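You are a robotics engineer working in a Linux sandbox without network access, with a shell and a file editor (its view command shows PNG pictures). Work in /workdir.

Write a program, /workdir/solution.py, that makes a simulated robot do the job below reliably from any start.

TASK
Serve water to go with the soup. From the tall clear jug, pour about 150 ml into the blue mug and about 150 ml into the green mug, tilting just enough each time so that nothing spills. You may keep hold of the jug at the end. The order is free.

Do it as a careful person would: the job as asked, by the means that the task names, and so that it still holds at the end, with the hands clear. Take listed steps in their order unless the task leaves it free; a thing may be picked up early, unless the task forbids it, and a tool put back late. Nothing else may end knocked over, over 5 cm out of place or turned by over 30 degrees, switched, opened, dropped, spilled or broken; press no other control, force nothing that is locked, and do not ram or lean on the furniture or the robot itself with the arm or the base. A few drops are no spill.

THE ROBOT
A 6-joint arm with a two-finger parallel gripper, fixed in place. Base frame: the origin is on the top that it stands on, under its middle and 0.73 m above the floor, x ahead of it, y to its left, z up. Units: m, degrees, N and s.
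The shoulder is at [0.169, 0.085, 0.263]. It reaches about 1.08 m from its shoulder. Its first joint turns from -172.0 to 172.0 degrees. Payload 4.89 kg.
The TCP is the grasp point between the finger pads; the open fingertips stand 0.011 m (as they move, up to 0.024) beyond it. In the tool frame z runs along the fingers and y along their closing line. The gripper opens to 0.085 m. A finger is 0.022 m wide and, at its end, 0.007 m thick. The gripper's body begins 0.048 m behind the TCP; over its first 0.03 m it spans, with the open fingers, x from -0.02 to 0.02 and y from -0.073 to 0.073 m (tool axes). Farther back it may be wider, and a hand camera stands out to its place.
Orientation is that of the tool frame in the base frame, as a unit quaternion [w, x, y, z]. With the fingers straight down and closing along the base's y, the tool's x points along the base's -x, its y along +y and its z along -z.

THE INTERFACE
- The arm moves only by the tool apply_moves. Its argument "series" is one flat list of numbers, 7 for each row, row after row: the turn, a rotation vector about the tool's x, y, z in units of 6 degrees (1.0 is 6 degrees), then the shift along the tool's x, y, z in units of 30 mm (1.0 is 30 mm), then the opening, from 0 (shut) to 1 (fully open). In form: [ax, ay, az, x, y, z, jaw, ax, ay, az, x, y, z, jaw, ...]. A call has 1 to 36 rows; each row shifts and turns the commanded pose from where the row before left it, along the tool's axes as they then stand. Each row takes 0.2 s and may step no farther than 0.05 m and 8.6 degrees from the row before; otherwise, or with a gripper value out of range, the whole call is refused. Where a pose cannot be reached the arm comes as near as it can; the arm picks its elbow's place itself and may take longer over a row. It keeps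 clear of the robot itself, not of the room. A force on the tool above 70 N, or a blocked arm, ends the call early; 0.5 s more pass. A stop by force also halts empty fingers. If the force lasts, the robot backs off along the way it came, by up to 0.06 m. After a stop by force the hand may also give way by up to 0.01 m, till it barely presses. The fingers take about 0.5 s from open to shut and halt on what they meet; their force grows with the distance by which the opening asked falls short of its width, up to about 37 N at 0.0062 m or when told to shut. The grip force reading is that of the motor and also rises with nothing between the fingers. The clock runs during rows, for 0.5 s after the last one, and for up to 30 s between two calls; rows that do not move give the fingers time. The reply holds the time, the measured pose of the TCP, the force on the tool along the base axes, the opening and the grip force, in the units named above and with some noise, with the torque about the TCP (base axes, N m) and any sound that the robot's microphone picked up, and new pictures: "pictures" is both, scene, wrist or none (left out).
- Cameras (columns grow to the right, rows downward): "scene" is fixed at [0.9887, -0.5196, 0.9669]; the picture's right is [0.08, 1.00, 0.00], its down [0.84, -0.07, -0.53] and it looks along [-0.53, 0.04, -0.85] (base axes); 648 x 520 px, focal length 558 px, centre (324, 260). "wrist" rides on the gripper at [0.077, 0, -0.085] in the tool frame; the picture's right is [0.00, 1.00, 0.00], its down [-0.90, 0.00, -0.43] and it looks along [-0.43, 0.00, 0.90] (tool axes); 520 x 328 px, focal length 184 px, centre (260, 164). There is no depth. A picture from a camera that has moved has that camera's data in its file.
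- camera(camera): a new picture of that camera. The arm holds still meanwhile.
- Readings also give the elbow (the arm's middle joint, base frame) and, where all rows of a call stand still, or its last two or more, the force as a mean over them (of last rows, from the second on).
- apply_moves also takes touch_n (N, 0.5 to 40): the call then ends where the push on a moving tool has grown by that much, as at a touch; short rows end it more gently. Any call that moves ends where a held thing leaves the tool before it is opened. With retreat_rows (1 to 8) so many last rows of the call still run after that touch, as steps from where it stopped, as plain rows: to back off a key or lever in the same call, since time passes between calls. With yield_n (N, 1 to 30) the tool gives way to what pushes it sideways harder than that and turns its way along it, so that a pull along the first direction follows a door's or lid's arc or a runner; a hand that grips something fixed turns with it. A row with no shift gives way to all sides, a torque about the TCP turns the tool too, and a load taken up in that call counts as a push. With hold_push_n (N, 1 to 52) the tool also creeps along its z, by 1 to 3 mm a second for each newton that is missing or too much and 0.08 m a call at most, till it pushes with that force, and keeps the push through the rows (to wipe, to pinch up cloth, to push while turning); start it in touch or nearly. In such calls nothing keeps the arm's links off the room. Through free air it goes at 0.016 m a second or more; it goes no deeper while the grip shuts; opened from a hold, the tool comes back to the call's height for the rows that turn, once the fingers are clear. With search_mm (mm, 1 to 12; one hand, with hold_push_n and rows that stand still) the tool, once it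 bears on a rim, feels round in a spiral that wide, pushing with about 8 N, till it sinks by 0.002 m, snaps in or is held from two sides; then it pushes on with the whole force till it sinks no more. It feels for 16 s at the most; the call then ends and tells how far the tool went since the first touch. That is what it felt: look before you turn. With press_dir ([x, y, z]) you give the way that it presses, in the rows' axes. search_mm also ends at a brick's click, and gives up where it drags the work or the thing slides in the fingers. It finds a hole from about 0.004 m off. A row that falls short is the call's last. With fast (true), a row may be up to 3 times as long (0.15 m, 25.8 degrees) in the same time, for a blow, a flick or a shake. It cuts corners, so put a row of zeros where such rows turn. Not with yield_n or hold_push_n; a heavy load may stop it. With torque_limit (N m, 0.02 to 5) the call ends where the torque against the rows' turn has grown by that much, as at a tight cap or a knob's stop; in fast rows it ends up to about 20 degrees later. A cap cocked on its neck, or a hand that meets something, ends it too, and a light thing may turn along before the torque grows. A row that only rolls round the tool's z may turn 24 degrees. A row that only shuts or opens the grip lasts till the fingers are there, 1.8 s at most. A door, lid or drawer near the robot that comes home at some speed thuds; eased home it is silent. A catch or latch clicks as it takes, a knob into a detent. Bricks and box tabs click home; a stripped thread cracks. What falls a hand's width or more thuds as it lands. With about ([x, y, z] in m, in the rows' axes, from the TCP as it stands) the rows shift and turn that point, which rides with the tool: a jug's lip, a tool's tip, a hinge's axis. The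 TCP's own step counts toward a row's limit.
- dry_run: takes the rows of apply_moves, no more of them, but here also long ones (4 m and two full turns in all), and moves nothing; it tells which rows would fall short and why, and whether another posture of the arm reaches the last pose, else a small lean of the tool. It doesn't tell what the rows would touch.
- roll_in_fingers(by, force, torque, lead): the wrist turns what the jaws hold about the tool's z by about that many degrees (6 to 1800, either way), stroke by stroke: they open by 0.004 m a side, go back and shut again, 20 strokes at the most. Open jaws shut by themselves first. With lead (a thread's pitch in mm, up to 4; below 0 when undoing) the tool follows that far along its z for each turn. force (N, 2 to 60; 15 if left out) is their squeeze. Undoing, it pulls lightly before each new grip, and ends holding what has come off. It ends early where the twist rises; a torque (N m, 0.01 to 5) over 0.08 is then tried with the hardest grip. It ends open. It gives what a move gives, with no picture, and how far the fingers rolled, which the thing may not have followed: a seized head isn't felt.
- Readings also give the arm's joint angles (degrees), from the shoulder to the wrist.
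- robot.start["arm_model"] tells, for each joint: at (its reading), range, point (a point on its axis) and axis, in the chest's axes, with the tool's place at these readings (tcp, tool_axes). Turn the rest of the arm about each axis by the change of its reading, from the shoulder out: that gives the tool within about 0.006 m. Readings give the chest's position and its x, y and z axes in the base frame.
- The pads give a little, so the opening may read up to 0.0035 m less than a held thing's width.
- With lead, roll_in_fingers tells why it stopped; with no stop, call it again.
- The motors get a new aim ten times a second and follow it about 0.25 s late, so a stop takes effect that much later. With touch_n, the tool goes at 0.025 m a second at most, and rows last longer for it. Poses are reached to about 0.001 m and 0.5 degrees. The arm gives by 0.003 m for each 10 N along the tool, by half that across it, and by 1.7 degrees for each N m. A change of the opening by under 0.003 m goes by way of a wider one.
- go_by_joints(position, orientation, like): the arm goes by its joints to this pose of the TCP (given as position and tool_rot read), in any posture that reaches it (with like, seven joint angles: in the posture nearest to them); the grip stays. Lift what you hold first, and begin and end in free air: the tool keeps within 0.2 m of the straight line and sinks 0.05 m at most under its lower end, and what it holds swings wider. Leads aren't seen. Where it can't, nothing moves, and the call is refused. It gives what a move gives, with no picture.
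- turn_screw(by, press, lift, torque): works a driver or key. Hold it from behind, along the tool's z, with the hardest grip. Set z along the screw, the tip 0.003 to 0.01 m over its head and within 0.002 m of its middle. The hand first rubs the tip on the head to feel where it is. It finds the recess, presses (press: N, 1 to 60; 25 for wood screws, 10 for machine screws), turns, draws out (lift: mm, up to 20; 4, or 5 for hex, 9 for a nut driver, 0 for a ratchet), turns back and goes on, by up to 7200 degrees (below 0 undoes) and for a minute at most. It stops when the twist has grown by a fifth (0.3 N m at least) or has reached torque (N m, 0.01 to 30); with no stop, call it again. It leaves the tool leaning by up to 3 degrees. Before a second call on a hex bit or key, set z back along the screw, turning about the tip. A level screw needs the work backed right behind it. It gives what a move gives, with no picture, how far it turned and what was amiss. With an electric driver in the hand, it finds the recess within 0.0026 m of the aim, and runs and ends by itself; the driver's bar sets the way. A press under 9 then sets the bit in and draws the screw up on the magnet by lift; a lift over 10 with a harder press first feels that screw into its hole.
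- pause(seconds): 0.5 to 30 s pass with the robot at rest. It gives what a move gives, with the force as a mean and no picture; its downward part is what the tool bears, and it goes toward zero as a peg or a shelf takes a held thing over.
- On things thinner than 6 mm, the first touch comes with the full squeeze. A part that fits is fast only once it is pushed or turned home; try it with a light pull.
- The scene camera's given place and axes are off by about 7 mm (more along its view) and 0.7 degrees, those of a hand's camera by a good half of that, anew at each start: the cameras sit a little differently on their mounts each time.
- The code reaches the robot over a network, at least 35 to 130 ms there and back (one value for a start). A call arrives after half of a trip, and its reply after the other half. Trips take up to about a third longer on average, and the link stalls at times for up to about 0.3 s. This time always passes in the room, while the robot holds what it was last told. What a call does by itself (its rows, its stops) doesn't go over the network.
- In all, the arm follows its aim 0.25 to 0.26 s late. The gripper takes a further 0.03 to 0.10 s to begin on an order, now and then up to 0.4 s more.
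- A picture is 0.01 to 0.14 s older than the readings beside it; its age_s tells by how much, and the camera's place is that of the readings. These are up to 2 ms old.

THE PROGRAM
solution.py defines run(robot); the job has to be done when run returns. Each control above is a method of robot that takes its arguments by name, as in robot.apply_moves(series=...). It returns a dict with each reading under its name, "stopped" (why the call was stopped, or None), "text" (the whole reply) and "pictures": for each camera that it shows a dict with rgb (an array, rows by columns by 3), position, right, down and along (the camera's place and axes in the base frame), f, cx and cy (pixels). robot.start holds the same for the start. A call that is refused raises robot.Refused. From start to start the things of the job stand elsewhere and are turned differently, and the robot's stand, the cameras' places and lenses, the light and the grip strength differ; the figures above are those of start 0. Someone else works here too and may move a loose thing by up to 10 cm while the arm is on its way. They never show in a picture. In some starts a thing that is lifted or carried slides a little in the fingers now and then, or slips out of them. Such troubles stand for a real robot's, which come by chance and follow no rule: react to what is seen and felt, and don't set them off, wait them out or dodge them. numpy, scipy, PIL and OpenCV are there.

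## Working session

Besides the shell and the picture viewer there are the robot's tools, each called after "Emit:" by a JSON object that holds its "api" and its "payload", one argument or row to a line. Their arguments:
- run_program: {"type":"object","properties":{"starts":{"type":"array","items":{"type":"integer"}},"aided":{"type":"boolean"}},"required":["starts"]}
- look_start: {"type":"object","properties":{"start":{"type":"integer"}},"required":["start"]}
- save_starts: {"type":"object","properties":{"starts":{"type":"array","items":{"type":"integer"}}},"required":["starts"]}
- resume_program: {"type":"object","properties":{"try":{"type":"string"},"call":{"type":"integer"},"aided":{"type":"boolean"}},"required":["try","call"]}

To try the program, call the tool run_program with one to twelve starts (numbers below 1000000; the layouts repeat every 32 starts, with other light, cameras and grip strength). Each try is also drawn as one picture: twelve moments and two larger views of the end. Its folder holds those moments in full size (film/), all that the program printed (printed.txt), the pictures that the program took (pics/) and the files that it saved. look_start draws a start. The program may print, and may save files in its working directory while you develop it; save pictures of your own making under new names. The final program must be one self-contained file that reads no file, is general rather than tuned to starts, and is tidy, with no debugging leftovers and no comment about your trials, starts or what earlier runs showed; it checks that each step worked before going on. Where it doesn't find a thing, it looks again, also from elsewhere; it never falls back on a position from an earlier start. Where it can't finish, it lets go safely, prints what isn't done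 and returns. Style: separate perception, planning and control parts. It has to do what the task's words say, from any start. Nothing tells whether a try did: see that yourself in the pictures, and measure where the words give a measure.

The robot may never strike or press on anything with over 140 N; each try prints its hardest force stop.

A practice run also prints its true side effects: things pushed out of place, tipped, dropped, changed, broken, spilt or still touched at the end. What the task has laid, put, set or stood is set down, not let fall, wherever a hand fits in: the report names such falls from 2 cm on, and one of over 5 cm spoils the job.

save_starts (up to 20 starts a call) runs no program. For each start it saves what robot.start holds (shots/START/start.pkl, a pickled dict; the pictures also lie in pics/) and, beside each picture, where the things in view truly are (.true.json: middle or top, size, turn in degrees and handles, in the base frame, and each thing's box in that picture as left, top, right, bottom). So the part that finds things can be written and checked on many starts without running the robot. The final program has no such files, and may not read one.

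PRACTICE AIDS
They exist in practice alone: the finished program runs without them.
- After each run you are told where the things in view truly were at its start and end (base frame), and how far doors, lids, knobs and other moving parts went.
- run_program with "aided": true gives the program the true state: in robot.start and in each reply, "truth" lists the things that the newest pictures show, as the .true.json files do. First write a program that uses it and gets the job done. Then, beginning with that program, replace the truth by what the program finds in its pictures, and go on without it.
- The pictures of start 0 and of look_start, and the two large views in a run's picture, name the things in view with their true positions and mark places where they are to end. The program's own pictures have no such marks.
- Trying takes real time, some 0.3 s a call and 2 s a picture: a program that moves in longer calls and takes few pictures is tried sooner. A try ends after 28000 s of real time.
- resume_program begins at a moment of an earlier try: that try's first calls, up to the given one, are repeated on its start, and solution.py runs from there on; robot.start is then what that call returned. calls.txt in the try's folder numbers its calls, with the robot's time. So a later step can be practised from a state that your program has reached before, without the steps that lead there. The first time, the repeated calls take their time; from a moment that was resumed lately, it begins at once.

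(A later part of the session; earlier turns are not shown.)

Emit:
{"api": "run_program", "payload": {
  "starts": [5024,5059,5094,5129,5164,5199,5234,5269,5304,5339,5374,5377]
}}

```text
start 5024: the program ran to its end; ended at 520 s after 164 calls; force stops 0; side effects: none; picture: runs/045_start5024/film.png
truly, at the start (base frame, m): water jug middle [0.694, -0.651, 0.105], turned -30.0 degrees; mug middle [0.441, -0.458, 0.048], turned -83.0 degrees; mug middle [0.361, -0.252, 0.048], turned 61.0 degrees
truly, at the end (base frame, m): water jug middle [0.641, -0.53, 0.105], turned 35.0 degrees; mug middle [0.441, -0.458, 0.048], turned -83.0 degrees; mug middle [0.361, -0.252, 0.048], turned 61.0 degrees
The blue mug has had 157 ml.
The green mug has had 146 ml.

start 5059: the program ran to its end; ended at 413 s after 125 calls; force stops 0; side effects: none; picture: runs/045_start5059/film.png
truly, at the start (base frame, m): water jug middle [0.663, -0.657, 0.105], turned 27.0 degrees; mug middle [0.421, -0.558, 0.048], turned -135.0 degrees; mug middle [0.21, -0.256, 0.048], turned 102.0 degrees; marrow piece middle [0.014, -0.511, 0.094], turned 135.0 degrees; marrow piece middle [0.069, -0.541, 0.094], turned 135.0 degrees; marrow piece middle [0.023, -0.529, 0.093], turned 135.0 degrees; tomato piece middle [0.041, -0.556, 0.091], turned 135.0 degrees; marrow piece middle [-0.035, -0.519, 0.095], turned 135.0 degrees; pumpkin piece middle [-0.023, -0.535, 0.092], turned 135.0 degrees; tomato piece middle [-0.006, -0.558, 0.092], turned 135.0 degrees; green pepper piece middle [0.069, -0.586, 0.094], turned 135.0 degrees; tomato piece middle [0.045, -0.587, 0.095], turned 135.0 degrees; marrow piece middle [-0.003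, -0.583, 0.095], turned 135.0 degrees; marrow piece middle [0.09, -0.602, 0.093], turned 135.0 degrees; onion piece middle [-0.029, -0.567, 0.093], turned 135.0 degrees; bread slice middle [0.103, -0.473, 0.039]
truly, at the end (base frame, m): water jug middle [0.584, -0.473, 0.105], turned 92.0 degrees; mug middle [0.421, -0.558, 0.048], turned -135.0 degrees; mug middle [0.21, -0.256, 0.048], turned 102.0 degrees
The blue mug has had 161 ml.
The green mug has had 154 ml.

start 5094: the program ran to its end; ended at 418 s after 131 calls; force stops 0; side effects: none; picture: runs/045_start5094/film.png
truly, at the start (base frame, m): water jug middle [0.649, -0.765, 0.105], turned 11.0 degrees; mug middle [0.377, -0.291, 0.048], turned -175.0 degrees; mug middle [0.219, -0.361, 0.048], turned -96.0 degrees; marrow piece middle [0.047, -0.594, 0.094], turned 135.0 degrees; marrow piece middle [0.034, -0.577, 0.094], turned 135.0 degrees; marrow piece middle [0.05, -0.614, 0.094], turned 135.0 degrees; marrow piece middle [0.054, -0.637, 0.093], turned 135.0 degrees; soup spoon middle [0.175, -0.592, 0.038], turned 132.0 degrees; green pepper piece middle [0.034, -0.622, 0.094], turned 135.0 degrees; soup bowl middle [0.195, -0.61, 0.028], turned 135.0 degrees; tomato piece middle [0.006, -0.592, 0.091], turned 135.0 degrees; bread slice middle [0.067, -0.508, 0.039]; marrow piece middle [-0.012, -0.564, 0.093], turned 135.0 degrees; tomato piece middle [0.01, -0.622, 0.095], turned 135.0 degrees; bread slice middle [0.091, -0.541, 0.03]; marrow piece middle [-0.022, -0.546, 0.094], turned 135.0 degrees
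truly, at the end (base frame, m): water jug middle [0.596, -0.57, 0.105], turned 90.0 degrees; mug middle [0.377, -0.291, 0.048], turned -175.0 degrees; mug middle [0.219, -0.361, 0.048], turned -96.0 degrees
The blue mug has had 143 ml.
The green mug has had 157 ml.

start 5129: the program ran to its end; ended at 457 s after 152 calls; force stops 0; side effects: none; picture: runs/045_start5129/film.png
truly, at the start (base frame, m): water jug middle [0.69, -0.636, 0.105], turned -15.0 degrees; mug middle [0.411, -0.47, 0.048], turned -29.0 degrees; mug middle [0.31, -0.298, 0.048], turned -157.0 degrees; soup spoon middle [0.21, -0.557, 0.038], turned 132.0 degrees; soup bowl middle [0.23, -0.575, 0.028], turned 135.0 degrees; marrow piece middle [0.082, -0.558, 0.094], turned 135.0 degrees; marrow piece middle [0.085, -0.579, 0.094], turned 135.0 degrees; bread slice middle [0.126, -0.505, 0.03]; marrow piece middle [0.069, -0.541, 0.094], turned 135.0 degrees; bread slice middle [0.103, -0.473, 0.039]
truly, at the end (base frame, m): water jug middle [0.627, -0.509, 0.105], turned 32.0 degrees; mug middle [0.411, -0.47, 0.048], turned -29.0 degrees; mug middle [0.31, -0.298, 0.048], turned -157.0 degrees
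The blue mug has had 150 ml.
The green mug has had 163 ml.

start 5164: the program ran to its end; ended at 600 s after 214 calls; force stops 0; side effects: none; picture: runs/045_start5164/film.png
truly, at the start (base frame, m): water jug middle [0.66, -0.612, 0.105], turned -81.0 degrees; mug middle [0.364, -0.688, 0.048], turned -32.0 degrees; mug middle [0.313, -0.249, 0.048], turned -122.0 degrees; soup spoon middle [0.175, -0.592, 0.038], turned 132.0 degrees; soup bowl middle [0.195, -0.61, 0.028], turned 135.0 degrees; bread slice middle [0.067, -0.508, 0.039]; bread slice middle [0.091, -0.541, 0.03]; bread plate middle [0.085, -0.503, 0.019], turned 135.0 degrees; bread slice middle [0.035, -0.493, 0.029]; tomato piece middle [0.006, -0.592, 0.091], turned 135.0 degrees; marrow piece middle [-0.012, -0.564, 0.093], turned 135.0 degrees
truly, at the end (base frame, m): water jug middle [0.446, -0.421, 0.105], turned 16.0 degrees; mug middle [0.364, -0.688, 0.048], turned -32.0 degrees; mug middle [0.313, -0.249, 0.048], turned -122.0 degrees
The blue mug has had 148 ml.
The green mug has had 143 ml.

start 5199: the program ran to its end; ended at 470 s after 151 calls; force stops 0; side effects: none; picture: runs/045_start5199/film.png
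truly, at the start (base frame, m): water jug middle [0.552, -0.555, 0.105], turned -113.0 degrees; mug middle [0.398, -0.673, 0.048], turned -168.0 degrees; mug middle [0.321, -0.36, 0.048], turned 112.0 degrees
truly, at the end (base frame, m): water jug middle [0.6, -0.551, 0.105], turned -121.0 degrees; mug middle [0.398, -0.673, 0.048], turned -168.0 degrees; mug middle [0.321, -0.36, 0.048], turned 112.0 degrees; tumbler middle [0.46, -0.813, 0.046], turned 135.0 degrees; tumbler middle [0.58, -0.863, 0.046], turned 135.0 degrees
The blue mug has had 152 ml.
The green mug has had 160 ml.

start 5234: the program ran to its end; ended at 446 s after 148 calls; force stops 0; side effects: none; picture: runs/045_start5234/film.png
truly, at the start (base frame, m): water jug middle [0.641, -0.594, 0.105], turned -31.0 degrees; mug middle [0.423, -0.428, 0.048], turned 107.0 degrees; mug middle [0.17, -0.287, 0.048], turned -148.0 degrees; marrow piece middle [0.034, -0.577, 0.094], turned 135.0 degrees; marrow piece middle [0.017, -0.559, 0.094], turned 135.0 degrees; marrow piece middle [0.05, -0.614, 0.094], turned 135.0 degrees; marrow piece middle [-0.022, -0.546, 0.094], turned 135.0 degrees; bread slice middle [0.067, -0.508, 0.039]; marrow piece middle [-0.012, -0.564, 0.093], turned 135.0 degrees; green pepper piece middle [0.034, -0.622, 0.094], turned 135.0 degrees; tomato piece middle [0.006, -0.592, 0.091], turned 135.0 degrees; marrow piece middle [0.054, -0.637, 0.093], turned 135.0 degrees; bread slice middle [0.091, -0.541, 0.03]; tomato piece middle [0.01, -0.622, 0.095], turned 135.0 degrees; soup spoon middle [0.175, -0.592, 0.038], turned 132.0 degrees; bread plate middle [0.085, -0.503, 0.019], turned 135.0 degrees
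truly, at the end (base frame, m): water jug middle [0.597, -0.633, 0.105], turned -90.0 degrees; mug middle [0.423, -0.428, 0.048], turned 107.0 degrees; mug middle [0.17, -0.287, 0.048], turned -148.0 degrees; tumbler middle [0.424, -0.849, 0.046], turned 135.0 degrees; tumbler middle [0.544, -0.898, 0.046], turned 135.0 degrees
The blue mug has had 145 ml.
The green mug has had 153 ml.

start 5269: the program ran to its end; ended at 444 s after 150 calls; force stops 0; side effects: none; picture: runs/045_start5269/film.png
truly, at the start (base frame, m): water jug middle [0.645, -0.569, 0.105], turned -28.0 degrees; mug middle [0.448, -0.483, 0.048], turned -60.0 degrees; mug middle [0.352, -0.281, 0.048], turned 17.0 degrees; soup bowl middle [0.195, -0.54, 0.028], turned 135.0 degrees; soup spoon middle [0.175, -0.521, 0.038], turned 132.0 degrees; marrow piece middle [0.032, -0.598, 0.092], turned 135.0 degrees; bottle cap middle [0.006, -0.709, 0.137], turned 132.0 degrees; tomato piece middle [0.006, -0.521, 0.091], turned 135.0 degrees; bread slice middle [0.091, -0.47, 0.03]; steel ladle middle [0.179, -0.809, 0.012], turned -81.0 degrees; side plate middle [0.177, -0.729, 0.011], turned 135.0 degrees; marrow piece middle [-0.012, -0.493, 0.093], turned 135.0 degrees; bread slice middle [0.067, -0.437, 0.039]; tomato piece middle [-0.021, -0.576, 0.09], turned 135.0 degrees; bread plate middle [0.085, -0.432, 0.019], turned 135.0 degrees; tomato piece middle [-0.041, -0.523, 0.092], turned 135.0 degrees
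truly, at the end (base frame, m): water jug middle [0.637, -0.564, 0.105], turned 28.0 degrees; mug middle [0.448, -0.483, 0.048], turned -60.0 degrees; mug middle [0.352, -0.281, 0.048], turned 17.0 degrees
The blue mug has had 159 ml.
The green mug has had 136 ml.

start 5304: the program ran to its end; ended at 732 s after 246 calls; force stops 0; side effects: none; picture: runs/045_start5304/film.png
truly, at the start (base frame, m): water jug middle [0.507, -0.508, 0.105], turned 110.0 degrees; mug middle [0.427, -0.322, 0.048], turned 124.0 degrees; mug middle [0.172, -0.29, 0.048], turned -140.0 degrees
truly, at the end (base frame, m): water jug middle [0.362, -0.494, 0.105], turned 176.0 degrees; mug middle [0.427, -0.322, 0.048], turned 124.0 degrees; mug middle [0.172, -0.29, 0.048], turned -140.0 degrees; marrow piece middle [0.069, -0.612, 0.094], turned 135.0 degrees; bread slice middle [0.103, -0.543, 0.039]; soup spoon middle [0.21, -0.627, 0.038], turned 132.0 degrees; marrow piece middle [0.085, -0.65, 0.094], turned 135.0 degrees; bread slice middle [0.126, -0.576, 0.03]; bread plate middle [0.12, -0.538, 0.019], turned 135.0 degrees; soup bowl middle [0.23, -0.646, 0.028], turned 135.0 degrees; marrow piece middle [0.014, -0.582, 0.094], turned 135.0 degrees; marrow piece middle [0.023, -0.599, 0.093], turned 135.0 degrees; green pepper piece middle [0.069, -0.657, 0.094], turned 135.0 degrees; bread slice middle [0.071, -0.528, 0.029]; marrow piece middle [0.09, -0.673, 0.093], turned 135.0 degrees; tomato piece middle [0.041, -0.627, 0.091], turned 135.0 degrees
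Starting again, as the handle has slid too far in the fingers.
The blue mug has had 146 ml.
The green mug has had 157 ml.

start 5339: the program ran to its end; ended at 429 s after 132 calls; force stops 0; side effects: none; picture: runs/045_start5339/film.png
truly, at the start (base frame, m): water jug middle [0.704, -0.702, 0.105], turned -154.0 degrees; mug middle [0.457, -0.621, 0.048], turned -104.0 degrees; mug middle [0.359, -0.311, 0.048], turned -25.0 degrees
truly, at the end (base frame, m): water jug middle [0.467, -0.431, 0.105], turned -120.0 degrees; mug middle [0.457, -0.621, 0.048], turned -104.0 degrees; mug middle [0.359, -0.311, 0.048], turned -25.0 degrees; soup spoon middle [0.246, -0.592, 0.038], turned 132.0 degrees; soup bowl middle [0.265, -0.61, 0.028], turned 135.0 degrees; bread slice middle [0.162, -0.541, 0.03]; bread slice middle [0.138, -0.508, 0.039]; bread plate middle [0.156, -0.503, 0.019], turned 135.0 degrees; tomato piece middle [0.077, -0.592, 0.091], turned 135.0 degrees; bread slice middle [0.106, -0.493, 0.029]
The blue mug has had 160 ml.
The green mug has had 147 ml.

start 5374: the program ran to its end; ended at 493 s after 157 calls; force stops 0; side effects: none; picture: runs/045_start5374/film.png
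truly, at the start (base frame, m): water jug middle [0.704, -0.749, 0.105], turned -129.0 degrees; mug middle [0.475, -0.666, 0.048], turned -142.0 degrees; mug middle [0.209, -0.305, 0.048], turned 156.0 degrees
truly, at the end (base frame, m): water jug middle [0.482, -0.477, 0.105], turned -167.0 degrees; mug middle [0.475, -0.666, 0.048], turned -142.0 degrees; mug middle [0.209, -0.305, 0.048], turned 156.0 degrees; soup spoon middle [0.21, -0.557, 0.038], turned 132.0 degrees; soup bowl middle [0.23, -0.575, 0.028], turned 135.0 degrees; bread slice middle [0.126, -0.505, 0.03]
The blue mug has had 164 ml.
The green mug has had 149 ml.

start 5377: the program ran to its end; ended at 470 s after 149 calls; force stops 0; side effects: none; picture: runs/045_start5377/film.png
truly, at the start (base frame, m): water jug middle [0.729, -0.762, 0.105], turned -119.0 degrees; mug middle [0.564, -0.448, 0.048], turned -24.0 degrees; mug middle [0.406, -0.299, 0.048], turned -68.0 degrees; marrow piece middle [0.088, -0.559, 0.094], turned 135.0 degrees; marrow piece middle [0.105, -0.577, 0.094], turned 135.0 degrees; marrow piece middle [0.049, -0.546, 0.094], turned 135.0 degrees; marrow piece middle [0.059, -0.564, 0.093], turned 135.0 degrees; marrow piece middle [0.121, -0.614, 0.094], turned 135.0 degrees; tomato piece middle [0.077, -0.592, 0.091], turned 135.0 degrees; green pepper piece middle [0.104, -0.622, 0.094], turned 135.0 degrees; bread slice middle [0.138, -0.508, 0.039]; marrow piece middle [0.125, -0.637, 0.093], turned 135.0 degrees; tomato piece middle [0.081, -0.622, 0.095], turned 135.0 degrees; pumpkin piece middle [0.012, -0.57, 0.092], turned 135.0 degrees; tomato piece middle [0.029, -0.593, 0.092], turned 135.0 degrees; bread slice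 middle [0.106, -0.493, 0.029]
truly, at the end (base frame, m): water jug middle [0.274, -0.174, 0.105], turned 71.0 degrees; mug middle [0.564, -0.448, 0.048], turned -24.0 degrees; mug middle [0.406, -0.299, 0.048], turned -68.0 degrees
The blue mug has had 150 ml.
The green mug has had 135 ml.
```

```bash
cd /workdir && cat dev/ends.py && OMP_NUM_THREADS=1 python dev/ends.py 045; ls runs/045_start5377 runs/045_start5377/film | head -40
```

```text
import sys,glob
from PIL import Image, ImageDraw
runs=sorted(glob.glob(f'/workdir/runs/{sys.argv[1]}_start*'))
W,H=500,400
sheet=Image.new('RGB',(W*4,H*((len(runs)+3)//4)))
for i,r in enumerate(runs):
    im=Image.open(r+'/film.png').convert('RGB').crop((70,600,570,1000))
    ImageDraw.Draw(im).text((4,4),r.split('/')[-1],fill=(0,255,255))
    sheet.paste(im,(i%4*W,i//4*H))
sheet.save('/workdir/v/ends.png')
runs/045_start5377:
calls.txt
film
film.png
pics
printed.txt
solution.py

runs/045_start5377/film:
00_0s.png
01_44s.png
02_67s.png
03_111s.png
04_138s.png
05_205s.png
06_266s.png
07_326s.png
08_345s.png
09_383s.png
10_413s.png
11_470s.png
```

View /workdir/v/ends.png

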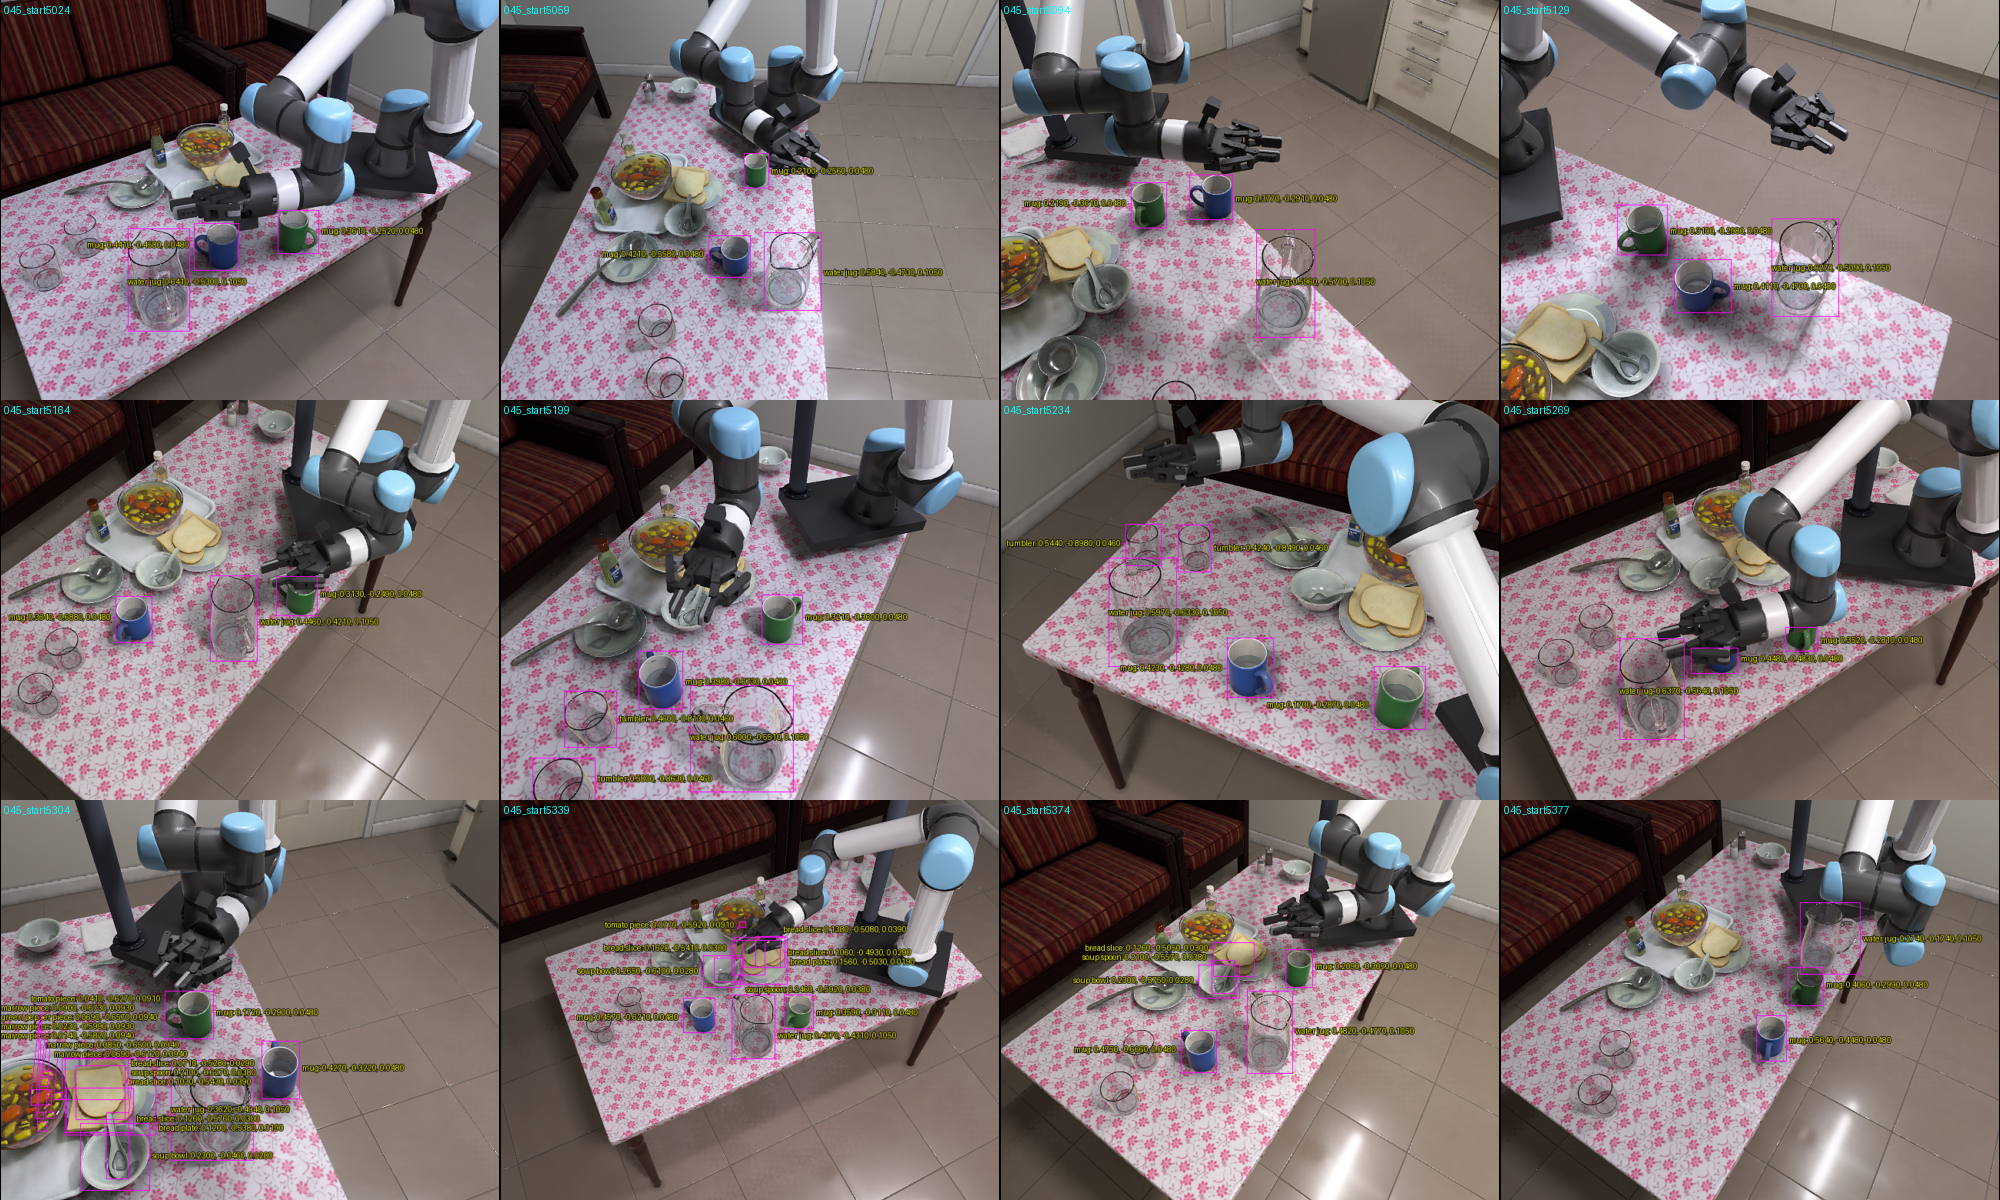

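View /workdir/runs/045_start5377/film.png

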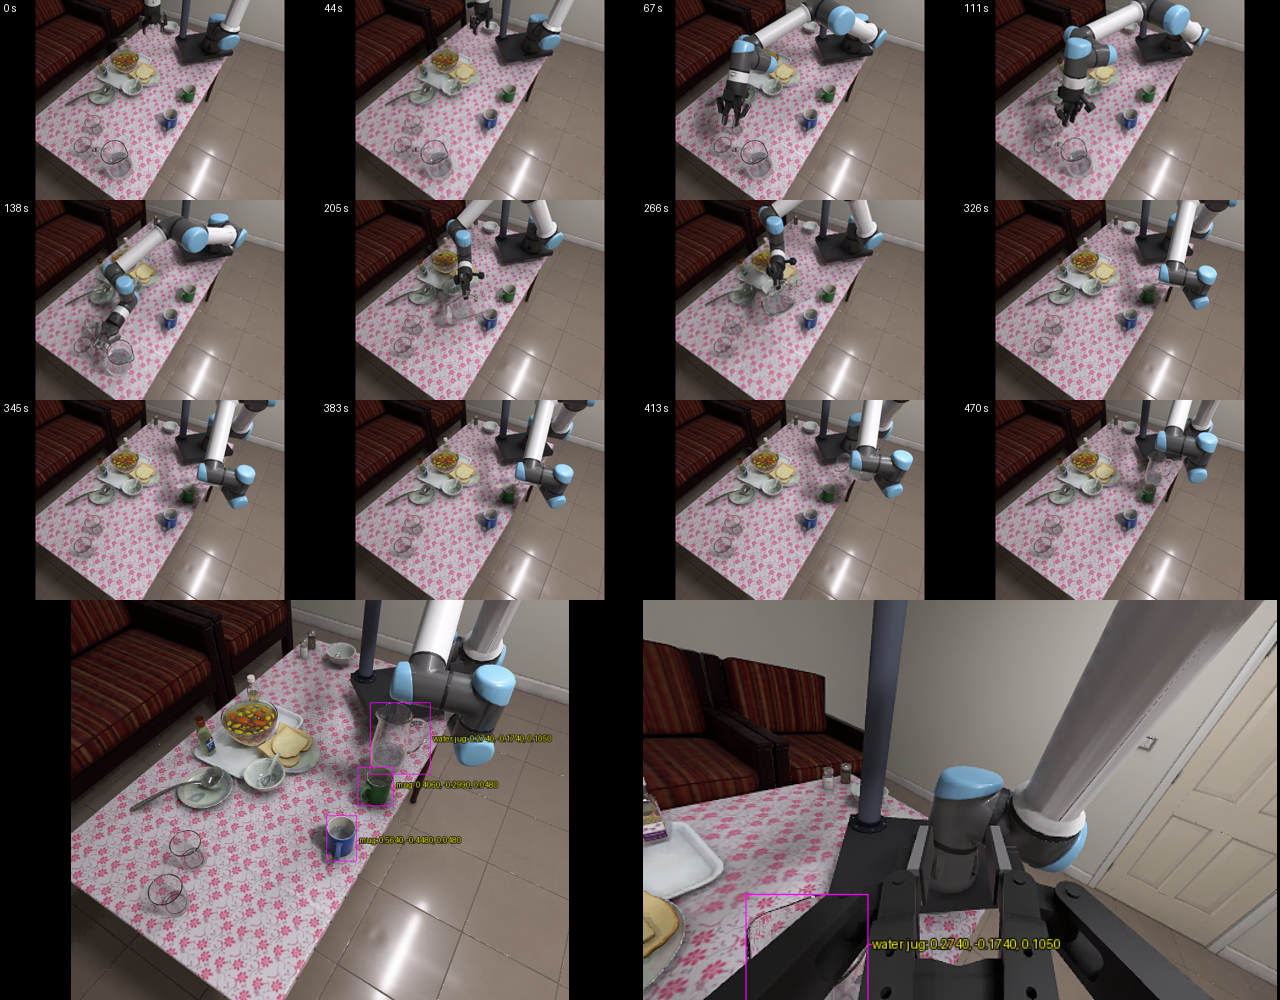

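Emit:
{"api": "run_program", "payload": {
  "starts": [6018,6052,6087,6122,6157,6192,6227,6262,6297,6332,6367,6373]
}}

```text
start 6018: the program ran to its end; ended at 350 s after 97 calls; force stops 0; side effects: water jug tipped; water jug is still touched; picture: runs/046_start6018/film.png
truly, at the start (base frame, m): water jug middle [0.641, -0.669, 0.105], turned 50.0 degrees; mug middle [0.311, -0.444, 0.048], turned -54.0 degrees; mug middle [0.18, -0.273, 0.048], turned -25.0 degrees; soup spoon middle [0.175, -0.592, 0.038], turned 132.0 degrees; soup bowl middle [0.195, -0.61, 0.028], turned 135.0 degrees
truly, at the end (base frame, m): water jug middle [0.033, -0.313, 0.252], turned -164.0 degrees; mug middle [0.311, -0.444, 0.048], turned -54.0 degrees; mug middle [0.18, -0.273, 0.048], turned -25.0 degrees; marrow piece middle [-0.022, -0.546, 0.094], turned 135.0 degrees; marrow piece middle [0.017, -0.559, 0.094], turned 135.0 degrees; marrow piece middle [-0.012, -0.564, 0.093], turned 135.0 degrees; marrow piece middle [0.034, -0.577, 0.094], turned 135.0 degrees; bread slice middle [0.035, -0.493, 0.029]; bread slice middle [0.067, -0.508, 0.039]; marrow piece middle [0.047, -0.594, 0.094], turned 135.0 degrees; tomato piece middle [0.006, -0.592, 0.091], turned 135.0 degrees; tomato piece middle [-0.041, -0.593, 0.092], turned 135.0 degrees; bread plate middle [0.085, -0.503, 0.019], turned 135.0 degrees; marrow piece middle [0.05, -0.614, 0.094], turned 135.0 degrees; bread slice middle [0.091, -0.541, 0.03]; green pepper piece middle [0.034, -0.622, 0.094], turned 135.0 degrees
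Stopping, as there is no place to set the jug down.
The jug could not be put down and left, as there is no place to set the jug down.
The blue mug has had 153 ml.
The green mug has had 143 ml.

start 6052: the program ran to its end; ended at 470 s after 153 calls; force stops 0; side effects: none; picture: runs/046_start6052/film.png
truly, at the start (base frame, m): water jug middle [0.504, -0.706, 0.105], turned 46.0 degrees; mug middle [0.583, -0.502, 0.048], turned -40.0 degrees; mug middle [0.362, -0.411, 0.048], turned 137.0 degrees
truly, at the end (base frame, m): water jug middle [0.696, -0.659, 0.105], turned 31.0 degrees; mug middle [0.583, -0.502, 0.048], turned -40.0 degrees; mug middle [0.362, -0.411, 0.048], turned 137.0 degrees
The blue mug has had 144 ml.
The green mug has had 153 ml.

start 6087: the program ran to its end; ended at 458 s after 152 calls; force stops 0; side effects: none; picture: runs/046_start6087/film.png
truly, at the start (base frame, m): water jug middle [0.433, -0.663, 0.105], turned 56.0 degrees; mug middle [0.537, -0.424, 0.048], turned -99.0 degrees; mug middle [0.405, -0.251, 0.048], turned 44.0 degrees
truly, at the end (base frame, m): water jug middle [0.671, -0.553, 0.105], turned 30.0 degrees; mug middle [0.537, -0.424, 0.048], turned -99.0 degrees; mug middle [0.405, -0.251, 0.048], turned 44.0 degrees
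The blue mug has had 149 ml.
The green mug has had 135 ml.

start 6122: the program ran to its end; ended at 467 s after 157 calls; force stops 0; side effects: none; picture: runs/046_start6122/film.png
truly, at the start (base frame, m): water jug middle [0.615, -0.587, 0.105], turned -163.0 degrees; mug middle [0.473, -0.447, 0.048], turned 95.0 degrees; mug middle [0.28, -0.131, 0.048], turned 49.0 degrees; marrow piece middle [0.082, -0.558, 0.094], turned 135.0 degrees; marrow piece middle [0.069, -0.541, 0.094], turned 135.0 degrees; marrow piece middle [0.085, -0.579, 0.094], turned 135.0 degrees; cabbage piece middle [0.067, -0.567, 0.096], turned 135.0 degrees; soup spoon middle [0.21, -0.557, 0.038], turned 132.0 degrees; marrow piece middle [0.09, -0.602, 0.093], turned 135.0 degrees; bread slice middle [0.103, -0.473, 0.039]; green pepper piece middle [0.069, -0.586, 0.094], turned 135.0 degrees; bread slice middle [0.126, -0.505, 0.03]; tomato piece middle [0.041, -0.556, 0.091], turned 135.0 degrees; marrow piece middle [0.023, -0.529, 0.093], turned 135.0 degrees; soup bowl middle [0.23, -0.575, 0.028], turned 135.0 degrees; marrow piece middle [0.014, -0.511, 0.094], turned 135.0 degrees
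truly, at the end (base frame, m): water jug middle [0.345, -0.25, 0.105], turned 71.0 degrees; mug middle [0.473, -0.447, 0.048], turned 95.0 degrees; mug middle [0.28, -0.131, 0.048], turned 49.0 degrees
The blue mug has had 167 ml.
The green mug has had 142 ml.

start 6157: the program ran to its end; ended at 518 s after 177 calls; force stops 0; side effects: none; picture: runs/046_start6157/film.png
truly, at the start (base frame, m): water jug middle [0.582, -0.671, 0.105], turned 40.0 degrees; mug middle [0.448, -0.514, 0.048], turned 27.0 degrees; mug middle [0.551, -0.411, 0.048], turned -121.0 degrees
truly, at the end (base frame, m): water jug middle [0.351, -0.287, 0.105], turned -163.0 degrees; mug middle [0.448, -0.514, 0.048], turned 27.0 degrees; mug middle [0.551, -0.411, 0.048], turned -121.0 degrees; bread slice middle [0.103, -0.473, 0.039]; soup spoon middle [0.21, -0.557, 0.038], turned 132.0 degrees; bread slice middle [0.126, -0.505, 0.03]; bread plate middle [0.12, -0.467, 0.019], turned 135.0 degrees; soup bowl middle [0.23, -0.575, 0.028], turned 135.0 degrees; bread slice middle [0.071, -0.457, 0.029]
The blue mug has had 168 ml.
The green mug has had 156 ml.

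start 6192: the program ran to its end; ended at 568 s after 203 calls; force stops 0; side effects: none; picture: runs/046_start6192/film.png
truly, at the start (base frame, m): water jug middle [0.407, -0.721, 0.105], turned 128.0 degrees; mug middle [0.51, -0.563, 0.048], turned 97.0 degrees; mug middle [0.528, -0.369, 0.048], turned -3.0 degrees; tomato piece middle [0.081, -0.622, 0.095], turned 135.0 degrees; green pepper piece middle [0.104, -0.622, 0.094], turned 135.0 degrees; marrow piece middle [0.032, -0.618, 0.095], turned 135.0 degrees; marrow piece middle [0.105, -0.577, 0.094], turned 135.0 degrees; tomato piece middle [0.077, -0.592, 0.091], turned 135.0 degrees; marrow piece middle [0.059, -0.564, 0.093], turned 135.0 degrees; marrow piece middle [0.121, -0.614, 0.094], turned 135.0 degrees; tomato piece middle [0.029, -0.593, 0.092], turned 135.0 degrees; cabbage piece middle [0.013, -0.624, 0.095], turned 135.0 degrees; marrow piece middle [0.049, -0.546, 0.094], turned 135.0 degrees; onion piece middle [0.006, -0.602, 0.093], turned 135.0 degrees; marrow piece middle [0.125, -0.637, 0.093], turned 135.0 degrees; tomato piece middle [0.05, -0.647, 0.09], turned 135.0 degrees
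truly, at the end (base frame, m): water jug middle [0.704, -0.736, 0.105], turned -119.0 degrees; mug middle [0.51, -0.563, 0.048], turned 97.0 degrees; mug middle [0.528, -0.369, 0.048], turned -3.0 degrees; tumbler middle [0.615, -0.898, 0.046], turned 135.0 degrees
The blue mug has had 158 ml.
The green mug has had 160 ml.

start 6227: the program ran to its end; ended at 437 s after 147 calls; force stops 0; side effects: none; picture: runs/046_start6227/film.png
truly, at the start (base frame, m): water jug middle [0.675, -0.574, 0.105], turned 3.0 degrees; mug middle [0.504, -0.459, 0.048], turned 148.0 degrees; mug middle [0.298, -0.328, 0.048], turned -168.0 degrees; marrow piece middle [0.082, -0.558, 0.094], turned 135.0 degrees; marrow piece middle [0.069, -0.541, 0.094], turned 135.0 degrees; marrow piece middle [0.085, -0.579, 0.094], turned 135.0 degrees; marrow piece middle [0.09, -0.602, 0.093], turned 135.0 degrees; green pepper piece middle [0.069, -0.586, 0.094], turned 135.0 degrees; soup spoon middle [0.21, -0.557, 0.038], turned 132.0 degrees; tomato piece middle [0.041, -0.556, 0.091], turned 135.0 degrees; marrow piece middle [0.023, -0.529, 0.093], turned 135.0 degrees; marrow piece middle [0.014, -0.511, 0.094], turned 135.0 degrees; bread slice middle [0.103, -0.473, 0.039]; soup bowl middle [0.23, -0.575, 0.028], turned 135.0 degrees; bread slice middle [0.126, -0.505, 0.03]; marrow piece middle [0.068, -0.633, 0.092], turned 135.0 degrees
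truly, at the end (base frame, m): water jug middle [0.668, -0.543, 0.105], turned 31.0 degrees; mug middle [0.504, -0.459, 0.048], turned 148.0 degrees; mug middle [0.298, -0.328, 0.048], turned -168.0 degrees
The blue mug has had 147 ml.
The green mug has had 155 ml.

start 6262: the program ran to its end; ended at 398 s after 127 calls; force stops 0; side effects: none; picture: runs/046_start6262/film.png
truly, at the start (base frame, m): water jug middle [0.684, -0.685, 0.105], turned 6.0 degrees; mug middle [0.591, -0.465, 0.048], turned -59.0 degrees; mug middle [0.326, -0.245, 0.048], turned 115.0 degrees
truly, at the end (base frame, m): water jug middle [0.71, -0.582, 0.105], turned 33.0 degrees; mug middle [0.591, -0.465, 0.048], turned -59.0 degrees; mug middle [0.326, -0.245, 0.048], turned 115.0 degrees
The blue mug has had 149 ml.
The green mug has had 148 ml.

start 6297: the program ran to its end; ended at 476 s after 158 calls; force stops 0; side effects: none; picture: runs/046_start6297/film.png
truly, at the start (base frame, m): water jug middle [0.633, -0.509, 0.105], turned -132.0 degrees; mug middle [0.349, -0.344, 0.048], turned -99.0 degrees; mug middle [0.189, -0.286, 0.048], turned -31.0 degrees
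truly, at the end (base frame, m): water jug middle [0.547, -0.512, 0.105], turned 180.0 degrees; mug middle [0.349, -0.344, 0.048], turned -99.0 degrees; mug middle [0.189, -0.286, 0.048], turned -31.0 degrees; soup bowl middle [0.23, -0.575, 0.028], turned 135.0 degrees; soup spoon middle [0.21, -0.557, 0.038], turned 132.0 degrees
The blue mug has had 145 ml.
The green mug has had 141 ml.

start 6332: the program ran to its end; ended at 481 s after 154 calls; force stops 0; side effects: none; picture: runs/046_start6332/film.png
truly, at the start (base frame, m): water jug middle [0.64, -0.494, 0.105], turned -59.0 degrees; mug middle [0.505, -0.638, 0.048], turned 124.0 degrees; mug middle [0.282, -0.239, 0.048], turned 57.0 degrees; soup spoon middle [0.175, -0.521, 0.038], turned 132.0 degrees; soup bowl middle [0.195, -0.54, 0.028], turned 135.0 degrees; bread slice middle [0.067, -0.437, 0.039]; bread slice middle [0.091, -0.47, 0.03]; tomato piece middle [0.006, -0.521, 0.091], turned 135.0 degrees; marrow piece middle [-0.012, -0.493, 0.093], turned 135.0 degrees; bread plate middle [0.085, -0.432, 0.019], turned 135.0 degrees; marrow piece middle [0.032, -0.598, 0.092], turned 135.0 degrees; bread slice middle [0.035, -0.422, 0.029]; onion piece middle [0.003, -0.602, 0.093], turned 135.0 degrees; tomato piece middle [-0.041, -0.523, 0.092], turned 135.0 degrees; tomato piece middle [-0.021, -0.576, 0.09], turned 135.0 degrees; pumpkin piece middle [-0.058, -0.5, 0.092], turned 135.0 degrees
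truly, at the end (base frame, m): water jug middle [0.469, -0.478, 0.105], turned -135.0 degrees; mug middle [0.505, -0.638, 0.048], turned 124.0 degrees; mug middle [0.282, -0.239, 0.048], turned 57.0 degrees; soup bowl middle [0.195, -0.54, 0.028], turned 135.0 degrees; soup spoon middle [0.175, -0.521, 0.038], turned 132.0 degrees
The blue mug has had 164 ml.
The green mug has had 157 ml.

start 6367: the program ran to its end; ended at 462 s after 160 calls; force stops 0; side effects: none; picture: runs/046_start6367/film.png
truly, at the start (base frame, m): water jug middle [0.665, -0.63, 0.105], turned 90.0 degrees; mug middle [0.462, -0.565, 0.048], turned -22.0 degrees; mug middle [0.34, -0.374, 0.048], turned -134.0 degrees
truly, at the end (base frame, m): water jug middle [0.678, -0.601, 0.105], turned 31.0 degrees; mug middle [0.462, -0.565, 0.048], turned -22.0 degrees; mug middle [0.34, -0.374, 0.048], turned -134.0 degrees
Starting again, as the fingers have not shut on the jug as they should.
The blue mug has had 154 ml.
The green mug has had 146 ml.

start 6373: the program ran to its end; ended at 453 s after 149 calls; force stops 0; side effects: none; picture: runs/046_start6373/film.png
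truly, at the start (base frame, m): water jug middle [0.719, -0.636, 0.105], turned 121.0 degrees; mug middle [0.414, -0.479, 0.048], turned -31.0 degrees; mug middle [0.24, -0.159, 0.048], turned -130.0 degrees; soup spoon middle [0.175, -0.521, 0.038], turned 132.0 degrees; soup bowl middle [0.195, -0.54, 0.028], turned 135.0 degrees
truly, at the end (base frame, m): water jug middle [0.35, -0.299, 0.105], turned -169.0 degrees; mug middle [0.414, -0.479, 0.048], turned -31.0 degrees; mug middle [0.24, -0.159, 0.048], turned -130.0 degrees; soup spoon middle [0.175, -0.521, 0.038], turned 132.0 degrees; soup bowl middle [0.195, -0.54, 0.028], turned 135.0 degrees; bread slice middle [0.067, -0.437, 0.039]; bread slice middle [0.091, -0.47, 0.03]; bread plate middle [0.085, -0.432, 0.019], turned 135.0 degrees; tomato piece middle [0.006, -0.521, 0.091], turned 135.0 degrees; marrow piece middle [-0.012, -0.493, 0.093], turned 135.0 degrees; bread slice middle [0.035, -0.422, 0.029]; marrow piece middle [0.032, -0.598, 0.092], turned 135.0 degrees
The blue mug has had 145 ml.
The green mug has had 152 ml.
```

View /workdir/runs/046_start6018/film.png

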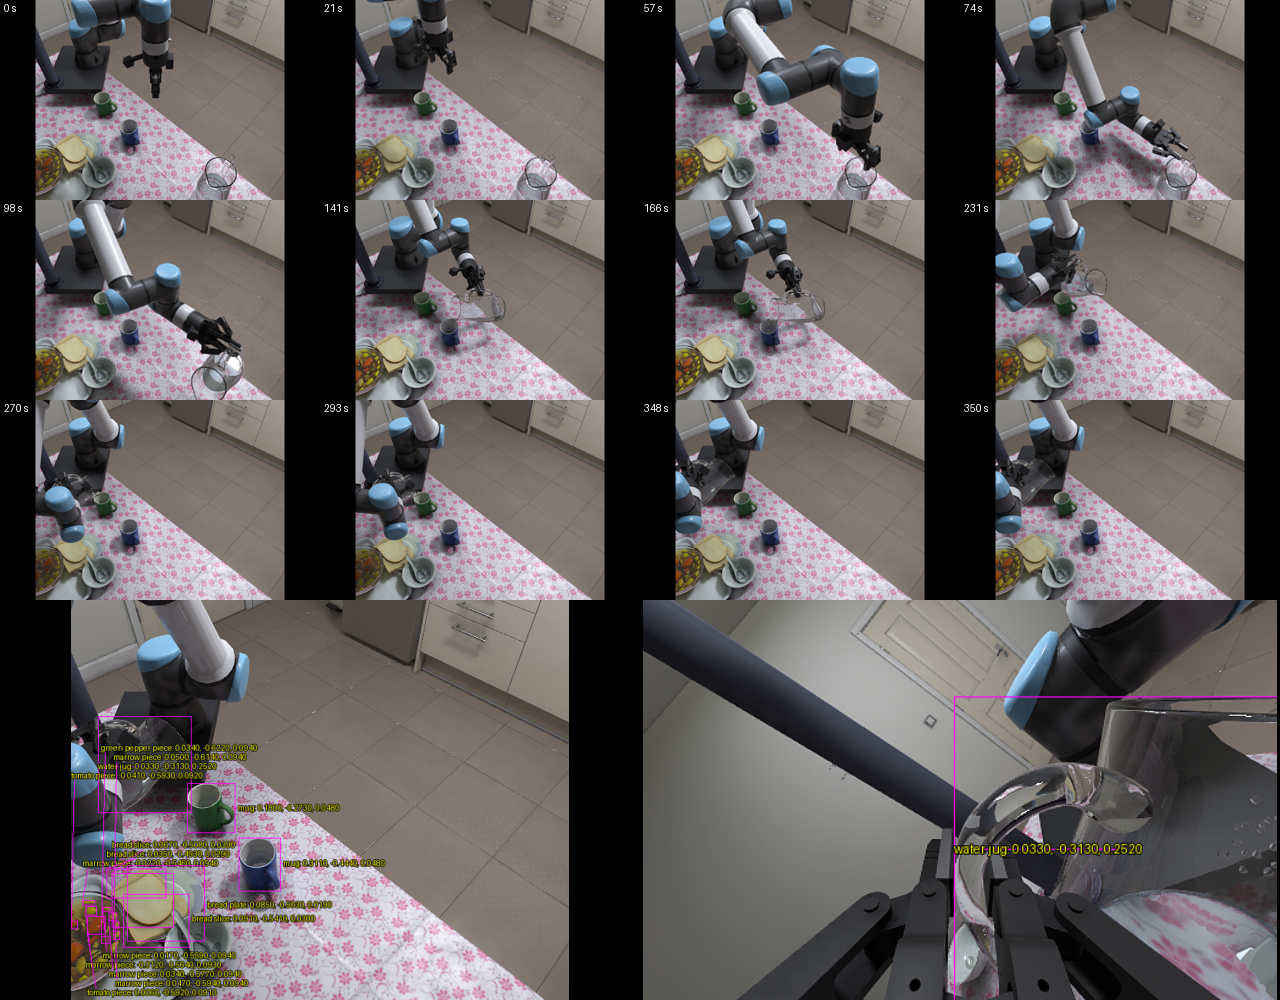

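```bash
cd /workdir && cat dev/tail.py && cat dev/rl.py && cat dev/lib.py && cat dev/ed.py && tail -12 runs/046_start6018/calls.txt | cut -c1-250; sed -n 28,50p runs/046_start6367/calls.txt | cut -c1-250
```

```text
# ---- development harness ----
import pickle,time,builtins,traceback,functools
_LOG=open('out.txt','w'); _L=[]; _EV=[]; _T0=time.monotonic()
def print(*a,**k): builtins.print(*a,file=_LOG,flush=True)
def _truth_jug(r):
    j=[t for t in r.get('truth',[]) if t['name']=='water jug']
    if not j: return None
    j=j[0]; c,h=np.array(j['centre']),np.array(j['handles'][0]); C,H=np.array([0.0238,0,0.105]),np.array([0.1048,0,0.134])
    def pose(v): return shift(v[:3])@turn(Z,v[3])@turn(Y,-v[4])@turn(X,v[5])
    def res(v):
        T=pose(v); p=place(T,np.array([C,H]))
        return np.r_[(p[0]-c)/0.0004,(p[1]-h)/0.0004,(tilt_of(T)-j['tilt'])/0.4,wrap(bearing(T[:3,0])-j['yaw'])/0.4,v[5]/5.0]
    return pose(least_squares(res,np.r_[c-[0,0,0.08],j['yaw'],j['tilt'],0.]).x)
class _R:
    def __init__(s,r): s.r=r; s.start=r.start; s.Refused=r.Refused; _L.append(r.start); s.job=None
    def __getattr__(s,n):
        def f(**k):
            r=getattr(s.r,n)(**k); j=s.job
            _L.append(dict(r,call=n,args=k,hold=j.hold,aloft=j.aloft,aim=j.arm.aim,mounts=j.eyes.mounts,grip=None if j.grip is None else j.grip.pose))
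            if r.get('stopped'): print('   stopped:',r['stopped'][:120])
            return r
        return f
def _trace(cls,name):
    f=getattr(cls,name)
    @functools.wraps(f)
    def g(self,*a,**k):
        show=lambda x: ('%s(%s)'%(type(x).__name__,','.join(show(v) for v in vars(x).values())) if isinstance(x,(Lift,Shove)) else 'G%d'%(POURING_GRIPS+TURNING_GRIPS+RIM_GRIPS).index(x) if isinstance(x,Grip) else '%.2f'%x if isinstance(x,float) else x if isinstance(x,str) else '.')
        print('#%d t=%.0f real=%d %s'%(len(_L)-1,_L[-1]['time'],time.monotonic()-_T0,name),*map(show,a))
        return f(self,*a,**k)
    setattr(cls,name,g)
for _n in ('survey','look_closely','take','shove','lift','fill','come_over','trickle','set_down','stand_up','let_go'): _trace(Job,_n)
if TRUE_HOLD:
    def _hold(self,reply,grip,last,weight):
        J=_truth_jug(reply); return last if J is None else np.linalg.inv(J)@tool_pose(reply)
    Eyes.hold=_hold
_run=run; _init=Job.__init__
def _jinit(self,robot): _init(self,robot); robot.job=self
Job.__init__=_jinit
def run(robot):
    R=_R(robot)
    try: _run(R)
    except Exception: print(traceback.format_exc()); builtins.print('CRASH')
    finally:
        pickle.dump(_L,open('log.pkl','wb')); w=R.job.world
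        if w is not None: pickle.dump({**vars(w),'grid':vars(w.grid)},open('world.pkl','wb'))
        builtins.print(' '.join('%.0f'%v for v in R.job.served.values()))
import q3
from q3 import *
WN=pickle.load(open('/tmp/wnew.pkl','rb')); runs=list(WN)
def world_of(run):
    w=dict(WN[run]); g=Grid.__new__(Grid); vars(g).update(w['grid']); w['grid']=g; return World(**w)
T=[shot(s)[1] for s in range(32)]
def sample(seed):
    R=np.random.default_rng(seed); run=runs[R.integers(len(runs))]; w=world_of(run); room=Room(replace(w,mugs={}),arm)
    def pick(get,others,apart,r):
        for _ in range(500):
            t=T[R.integers(32)]
            try: p=get(t)+np.r_[R.normal(0,0.02,2),0]
            except IndexError: continue
            if all(np.linalg.norm(p-o)>apart for o in others) and room.from_edge(shift(p)[None])[0]>0.07 and room.distance(np.r_[p+0.03*Z,r][None])>0.0: return p
    j=pick(lambda t:t['jug'][0],[],0,0.07); b=pick(lambda t:t['mugs'][0][0],[j],0.18,0.06); g=pick(lambda t:t['mugs'][1][0],[j,b],0.17,0.06)
    w=replace(w,mugs=dict(blue=b,green=g),handles=dict(blue=R.uniform(0,360),green=R.uniform(0,360)))
    for _ in range(50):
        w=replace(w,jug=standing(*j[:2],R.uniform(0,360)))
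        if Room(w,arm).distance(carry_spheres(w.jug,Jug.hull()))>0.01: break
    return w
if __name__=='__main__':
    for s in map(int,sys.argv[1:]):
        t=time.time(); print('%3d'%s,solve(sample(s) if s>=0 else world_of(runs[s]))+(' '+runs[s] if s<0 else ''),'%.0fs'%(time.time()-t),flush=True)
import sys,pickle,json,glob,time
sys.path.insert(0,'/workdir/dev')
for _f in sorted(glob.glob('/workdir/src/*.py')): exec(compile(open(_f).read(),_f,'exec'))
from vis import hcat,save
def truth_of(things):
    out={}; mugs=[]
    for t in things:
        if t['name']=='mug': mugs.append((np.array(t['centre'])*[1,1,0]-0.019*heading(t['yaw']),t['yaw']))
        if t['name']=='water jug': out['jug']=(np.array(t['centre'])*[1,1,0]-0.0238*heading(t['yaw']),t['yaw'])
    out['mugs']=mugs
    return out
def shot(s):
    st=pickle.load(open(f'/workdir/shots/{s}/start.pkl','rb'))
    return st,truth_of(json.load(open(glob.glob(f'/workdir/shots/{s}/pics/*scene.true.json')[0]))['things'])
def load(run): return pickle.load(open(f'/workdir/runs/{run}/log.pkl','rb'))
def survey_of(L,n=8):
    V=[]
    for r in L[1:]:
        for k,p in r.get('pictures',{}).items():
            V.append(View(k,p))
        if sum(v.name=='wrist' for v in V)>=n and any(v.name=='scene' for v in V): break
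    return V
RUNS10=[f'010_start{s}' for s in (8,61,35,4,13,45,0,9,12,14,18,21)]
RUNS9=[f'009_start{s}' for s in (3,4,7,8,13,26,29,34,35,36,45,61)]
def dots(im,px,col=(0,255,0),r=0,scale=1):
    for p in px:
        cv2.circle(im,(int(round((p[0]+0.5)*scale-0.5)),int(round((p[1]+0.5)*scale-0.5))),r,col,-1)
import os
def calibrated(run):
    L=load(run); V=survey_of(L,8 if run[:3]=='010' else 6); f=f'/tmp/cal_{run}.pkl'
    if not os.path.exists(f): pickle.dump(calibrate(V,Grid((-0.1,-1.2),(1.1,0.1),0.002)),open(f,'wb'))
    m=pickle.load(open(f,'rb'))
    for v in V: v.pose=v.stated@m[v.name]
    return L,V,m
def true_jug(r,guess=None):
    """jug pose from the truth; roll about its x axis from the bounding data"""
    j=[t for t in r['truth'] if t['name']=='water jug'][0]
    c,h=np.array(j['centre']),np.array(j['handles'][0]); C,H=np.array([0.0238,0,0.105]),np.array([0.1048,0,0.134])
    def pose(v): return shift(v[:3])@turn(Z,v[3])@turn(Y,-v[4])@turn(X,v[5])
    def res(v):
        T=pose(v); p=place(T,np.array([C,H]))
        return np.r_[(p[0]-c)/0.0004,(p[1]-h)/0.0004,(np.degrees(np.arccos(np.clip(T[2,2],-1,1)))-j['tilt'])/0.4,wrap(bearing(T[:3,0])-j['yaw'])/0.4,v[5]/5.0]
    return pose(least_squares(res,np.r_[c-[0,0,0.08],j['yaw'],j['tilt'],0.]).x)
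def inhand(run):
    L,V,m=calibrated(run)
    return [(r,View('wrist',r['pictures']['wrist'],m['wrist']),true_jug(r)) for r in L if 'wrist' in r.get('pictures',{}) and 0.005<r['finger_gap']<0.019]
def world_of(run):
    w=pickle.load(open(f'/workdir/runs/{run}/world.pkl','rb')); g=Grid.__new__(Grid); vars(g).update(w['grid']); w['grid']=g
    return World(**w)
def sub(p,*pairs):
    p='/workdir/'+p; s=open(p).read()
    for a,b in pairs:
        assert s.count(a)==1,(p,a,s.count(a)); s=s.replace(a,b)
    open(p,'w').write(s)
def between(p,a,b,new):
    p='/workdir/'+p; s=open(p).read(); i=s.index(a); j=s.index(b,i) if b else len(s); open(p,'w').write(s[:i]+new+s[j:])
86 293.2 s apply_moves
87 296.3 s apply_moves
88 299.3 s apply_moves
89 302.2 s apply_moves
90 305.2 s apply_moves
91 309.9 s apply_moves
92 317.5 s apply_moves
93 324.3 s apply_moves
94 344.8 s pause
95 345.8 s apply_moves
96 347.7 s apply_moves
97 350.3 s apply_moves
28 51.0 s apply_moves
29 55.1 s go_by_joints
30 56.0 s apply_moves
31 57.0 s apply_moves
32 62.4 s go_by_joints
33 64.2 s apply_moves
34 65.1 s apply_moves
35 70.5 s apply_moves
36 71.4 s apply_moves
37 74.2 s apply_moves
38 75.1 s apply_moves
39 76.8 s apply_moves
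40 78.0 s apply_moves
41 79.3 s apply_moves
42 81.7 s apply_moves
43 85.2 s apply_moves
44 86.8 s go_by_joints
45 87.8 s apply_moves
46 91.9 s go_by_joints
47 92.8 s apply_moves
48 93.8 s apply_moves
49 99.3 s go_by_joints
50 101.0 s apply_moves
```

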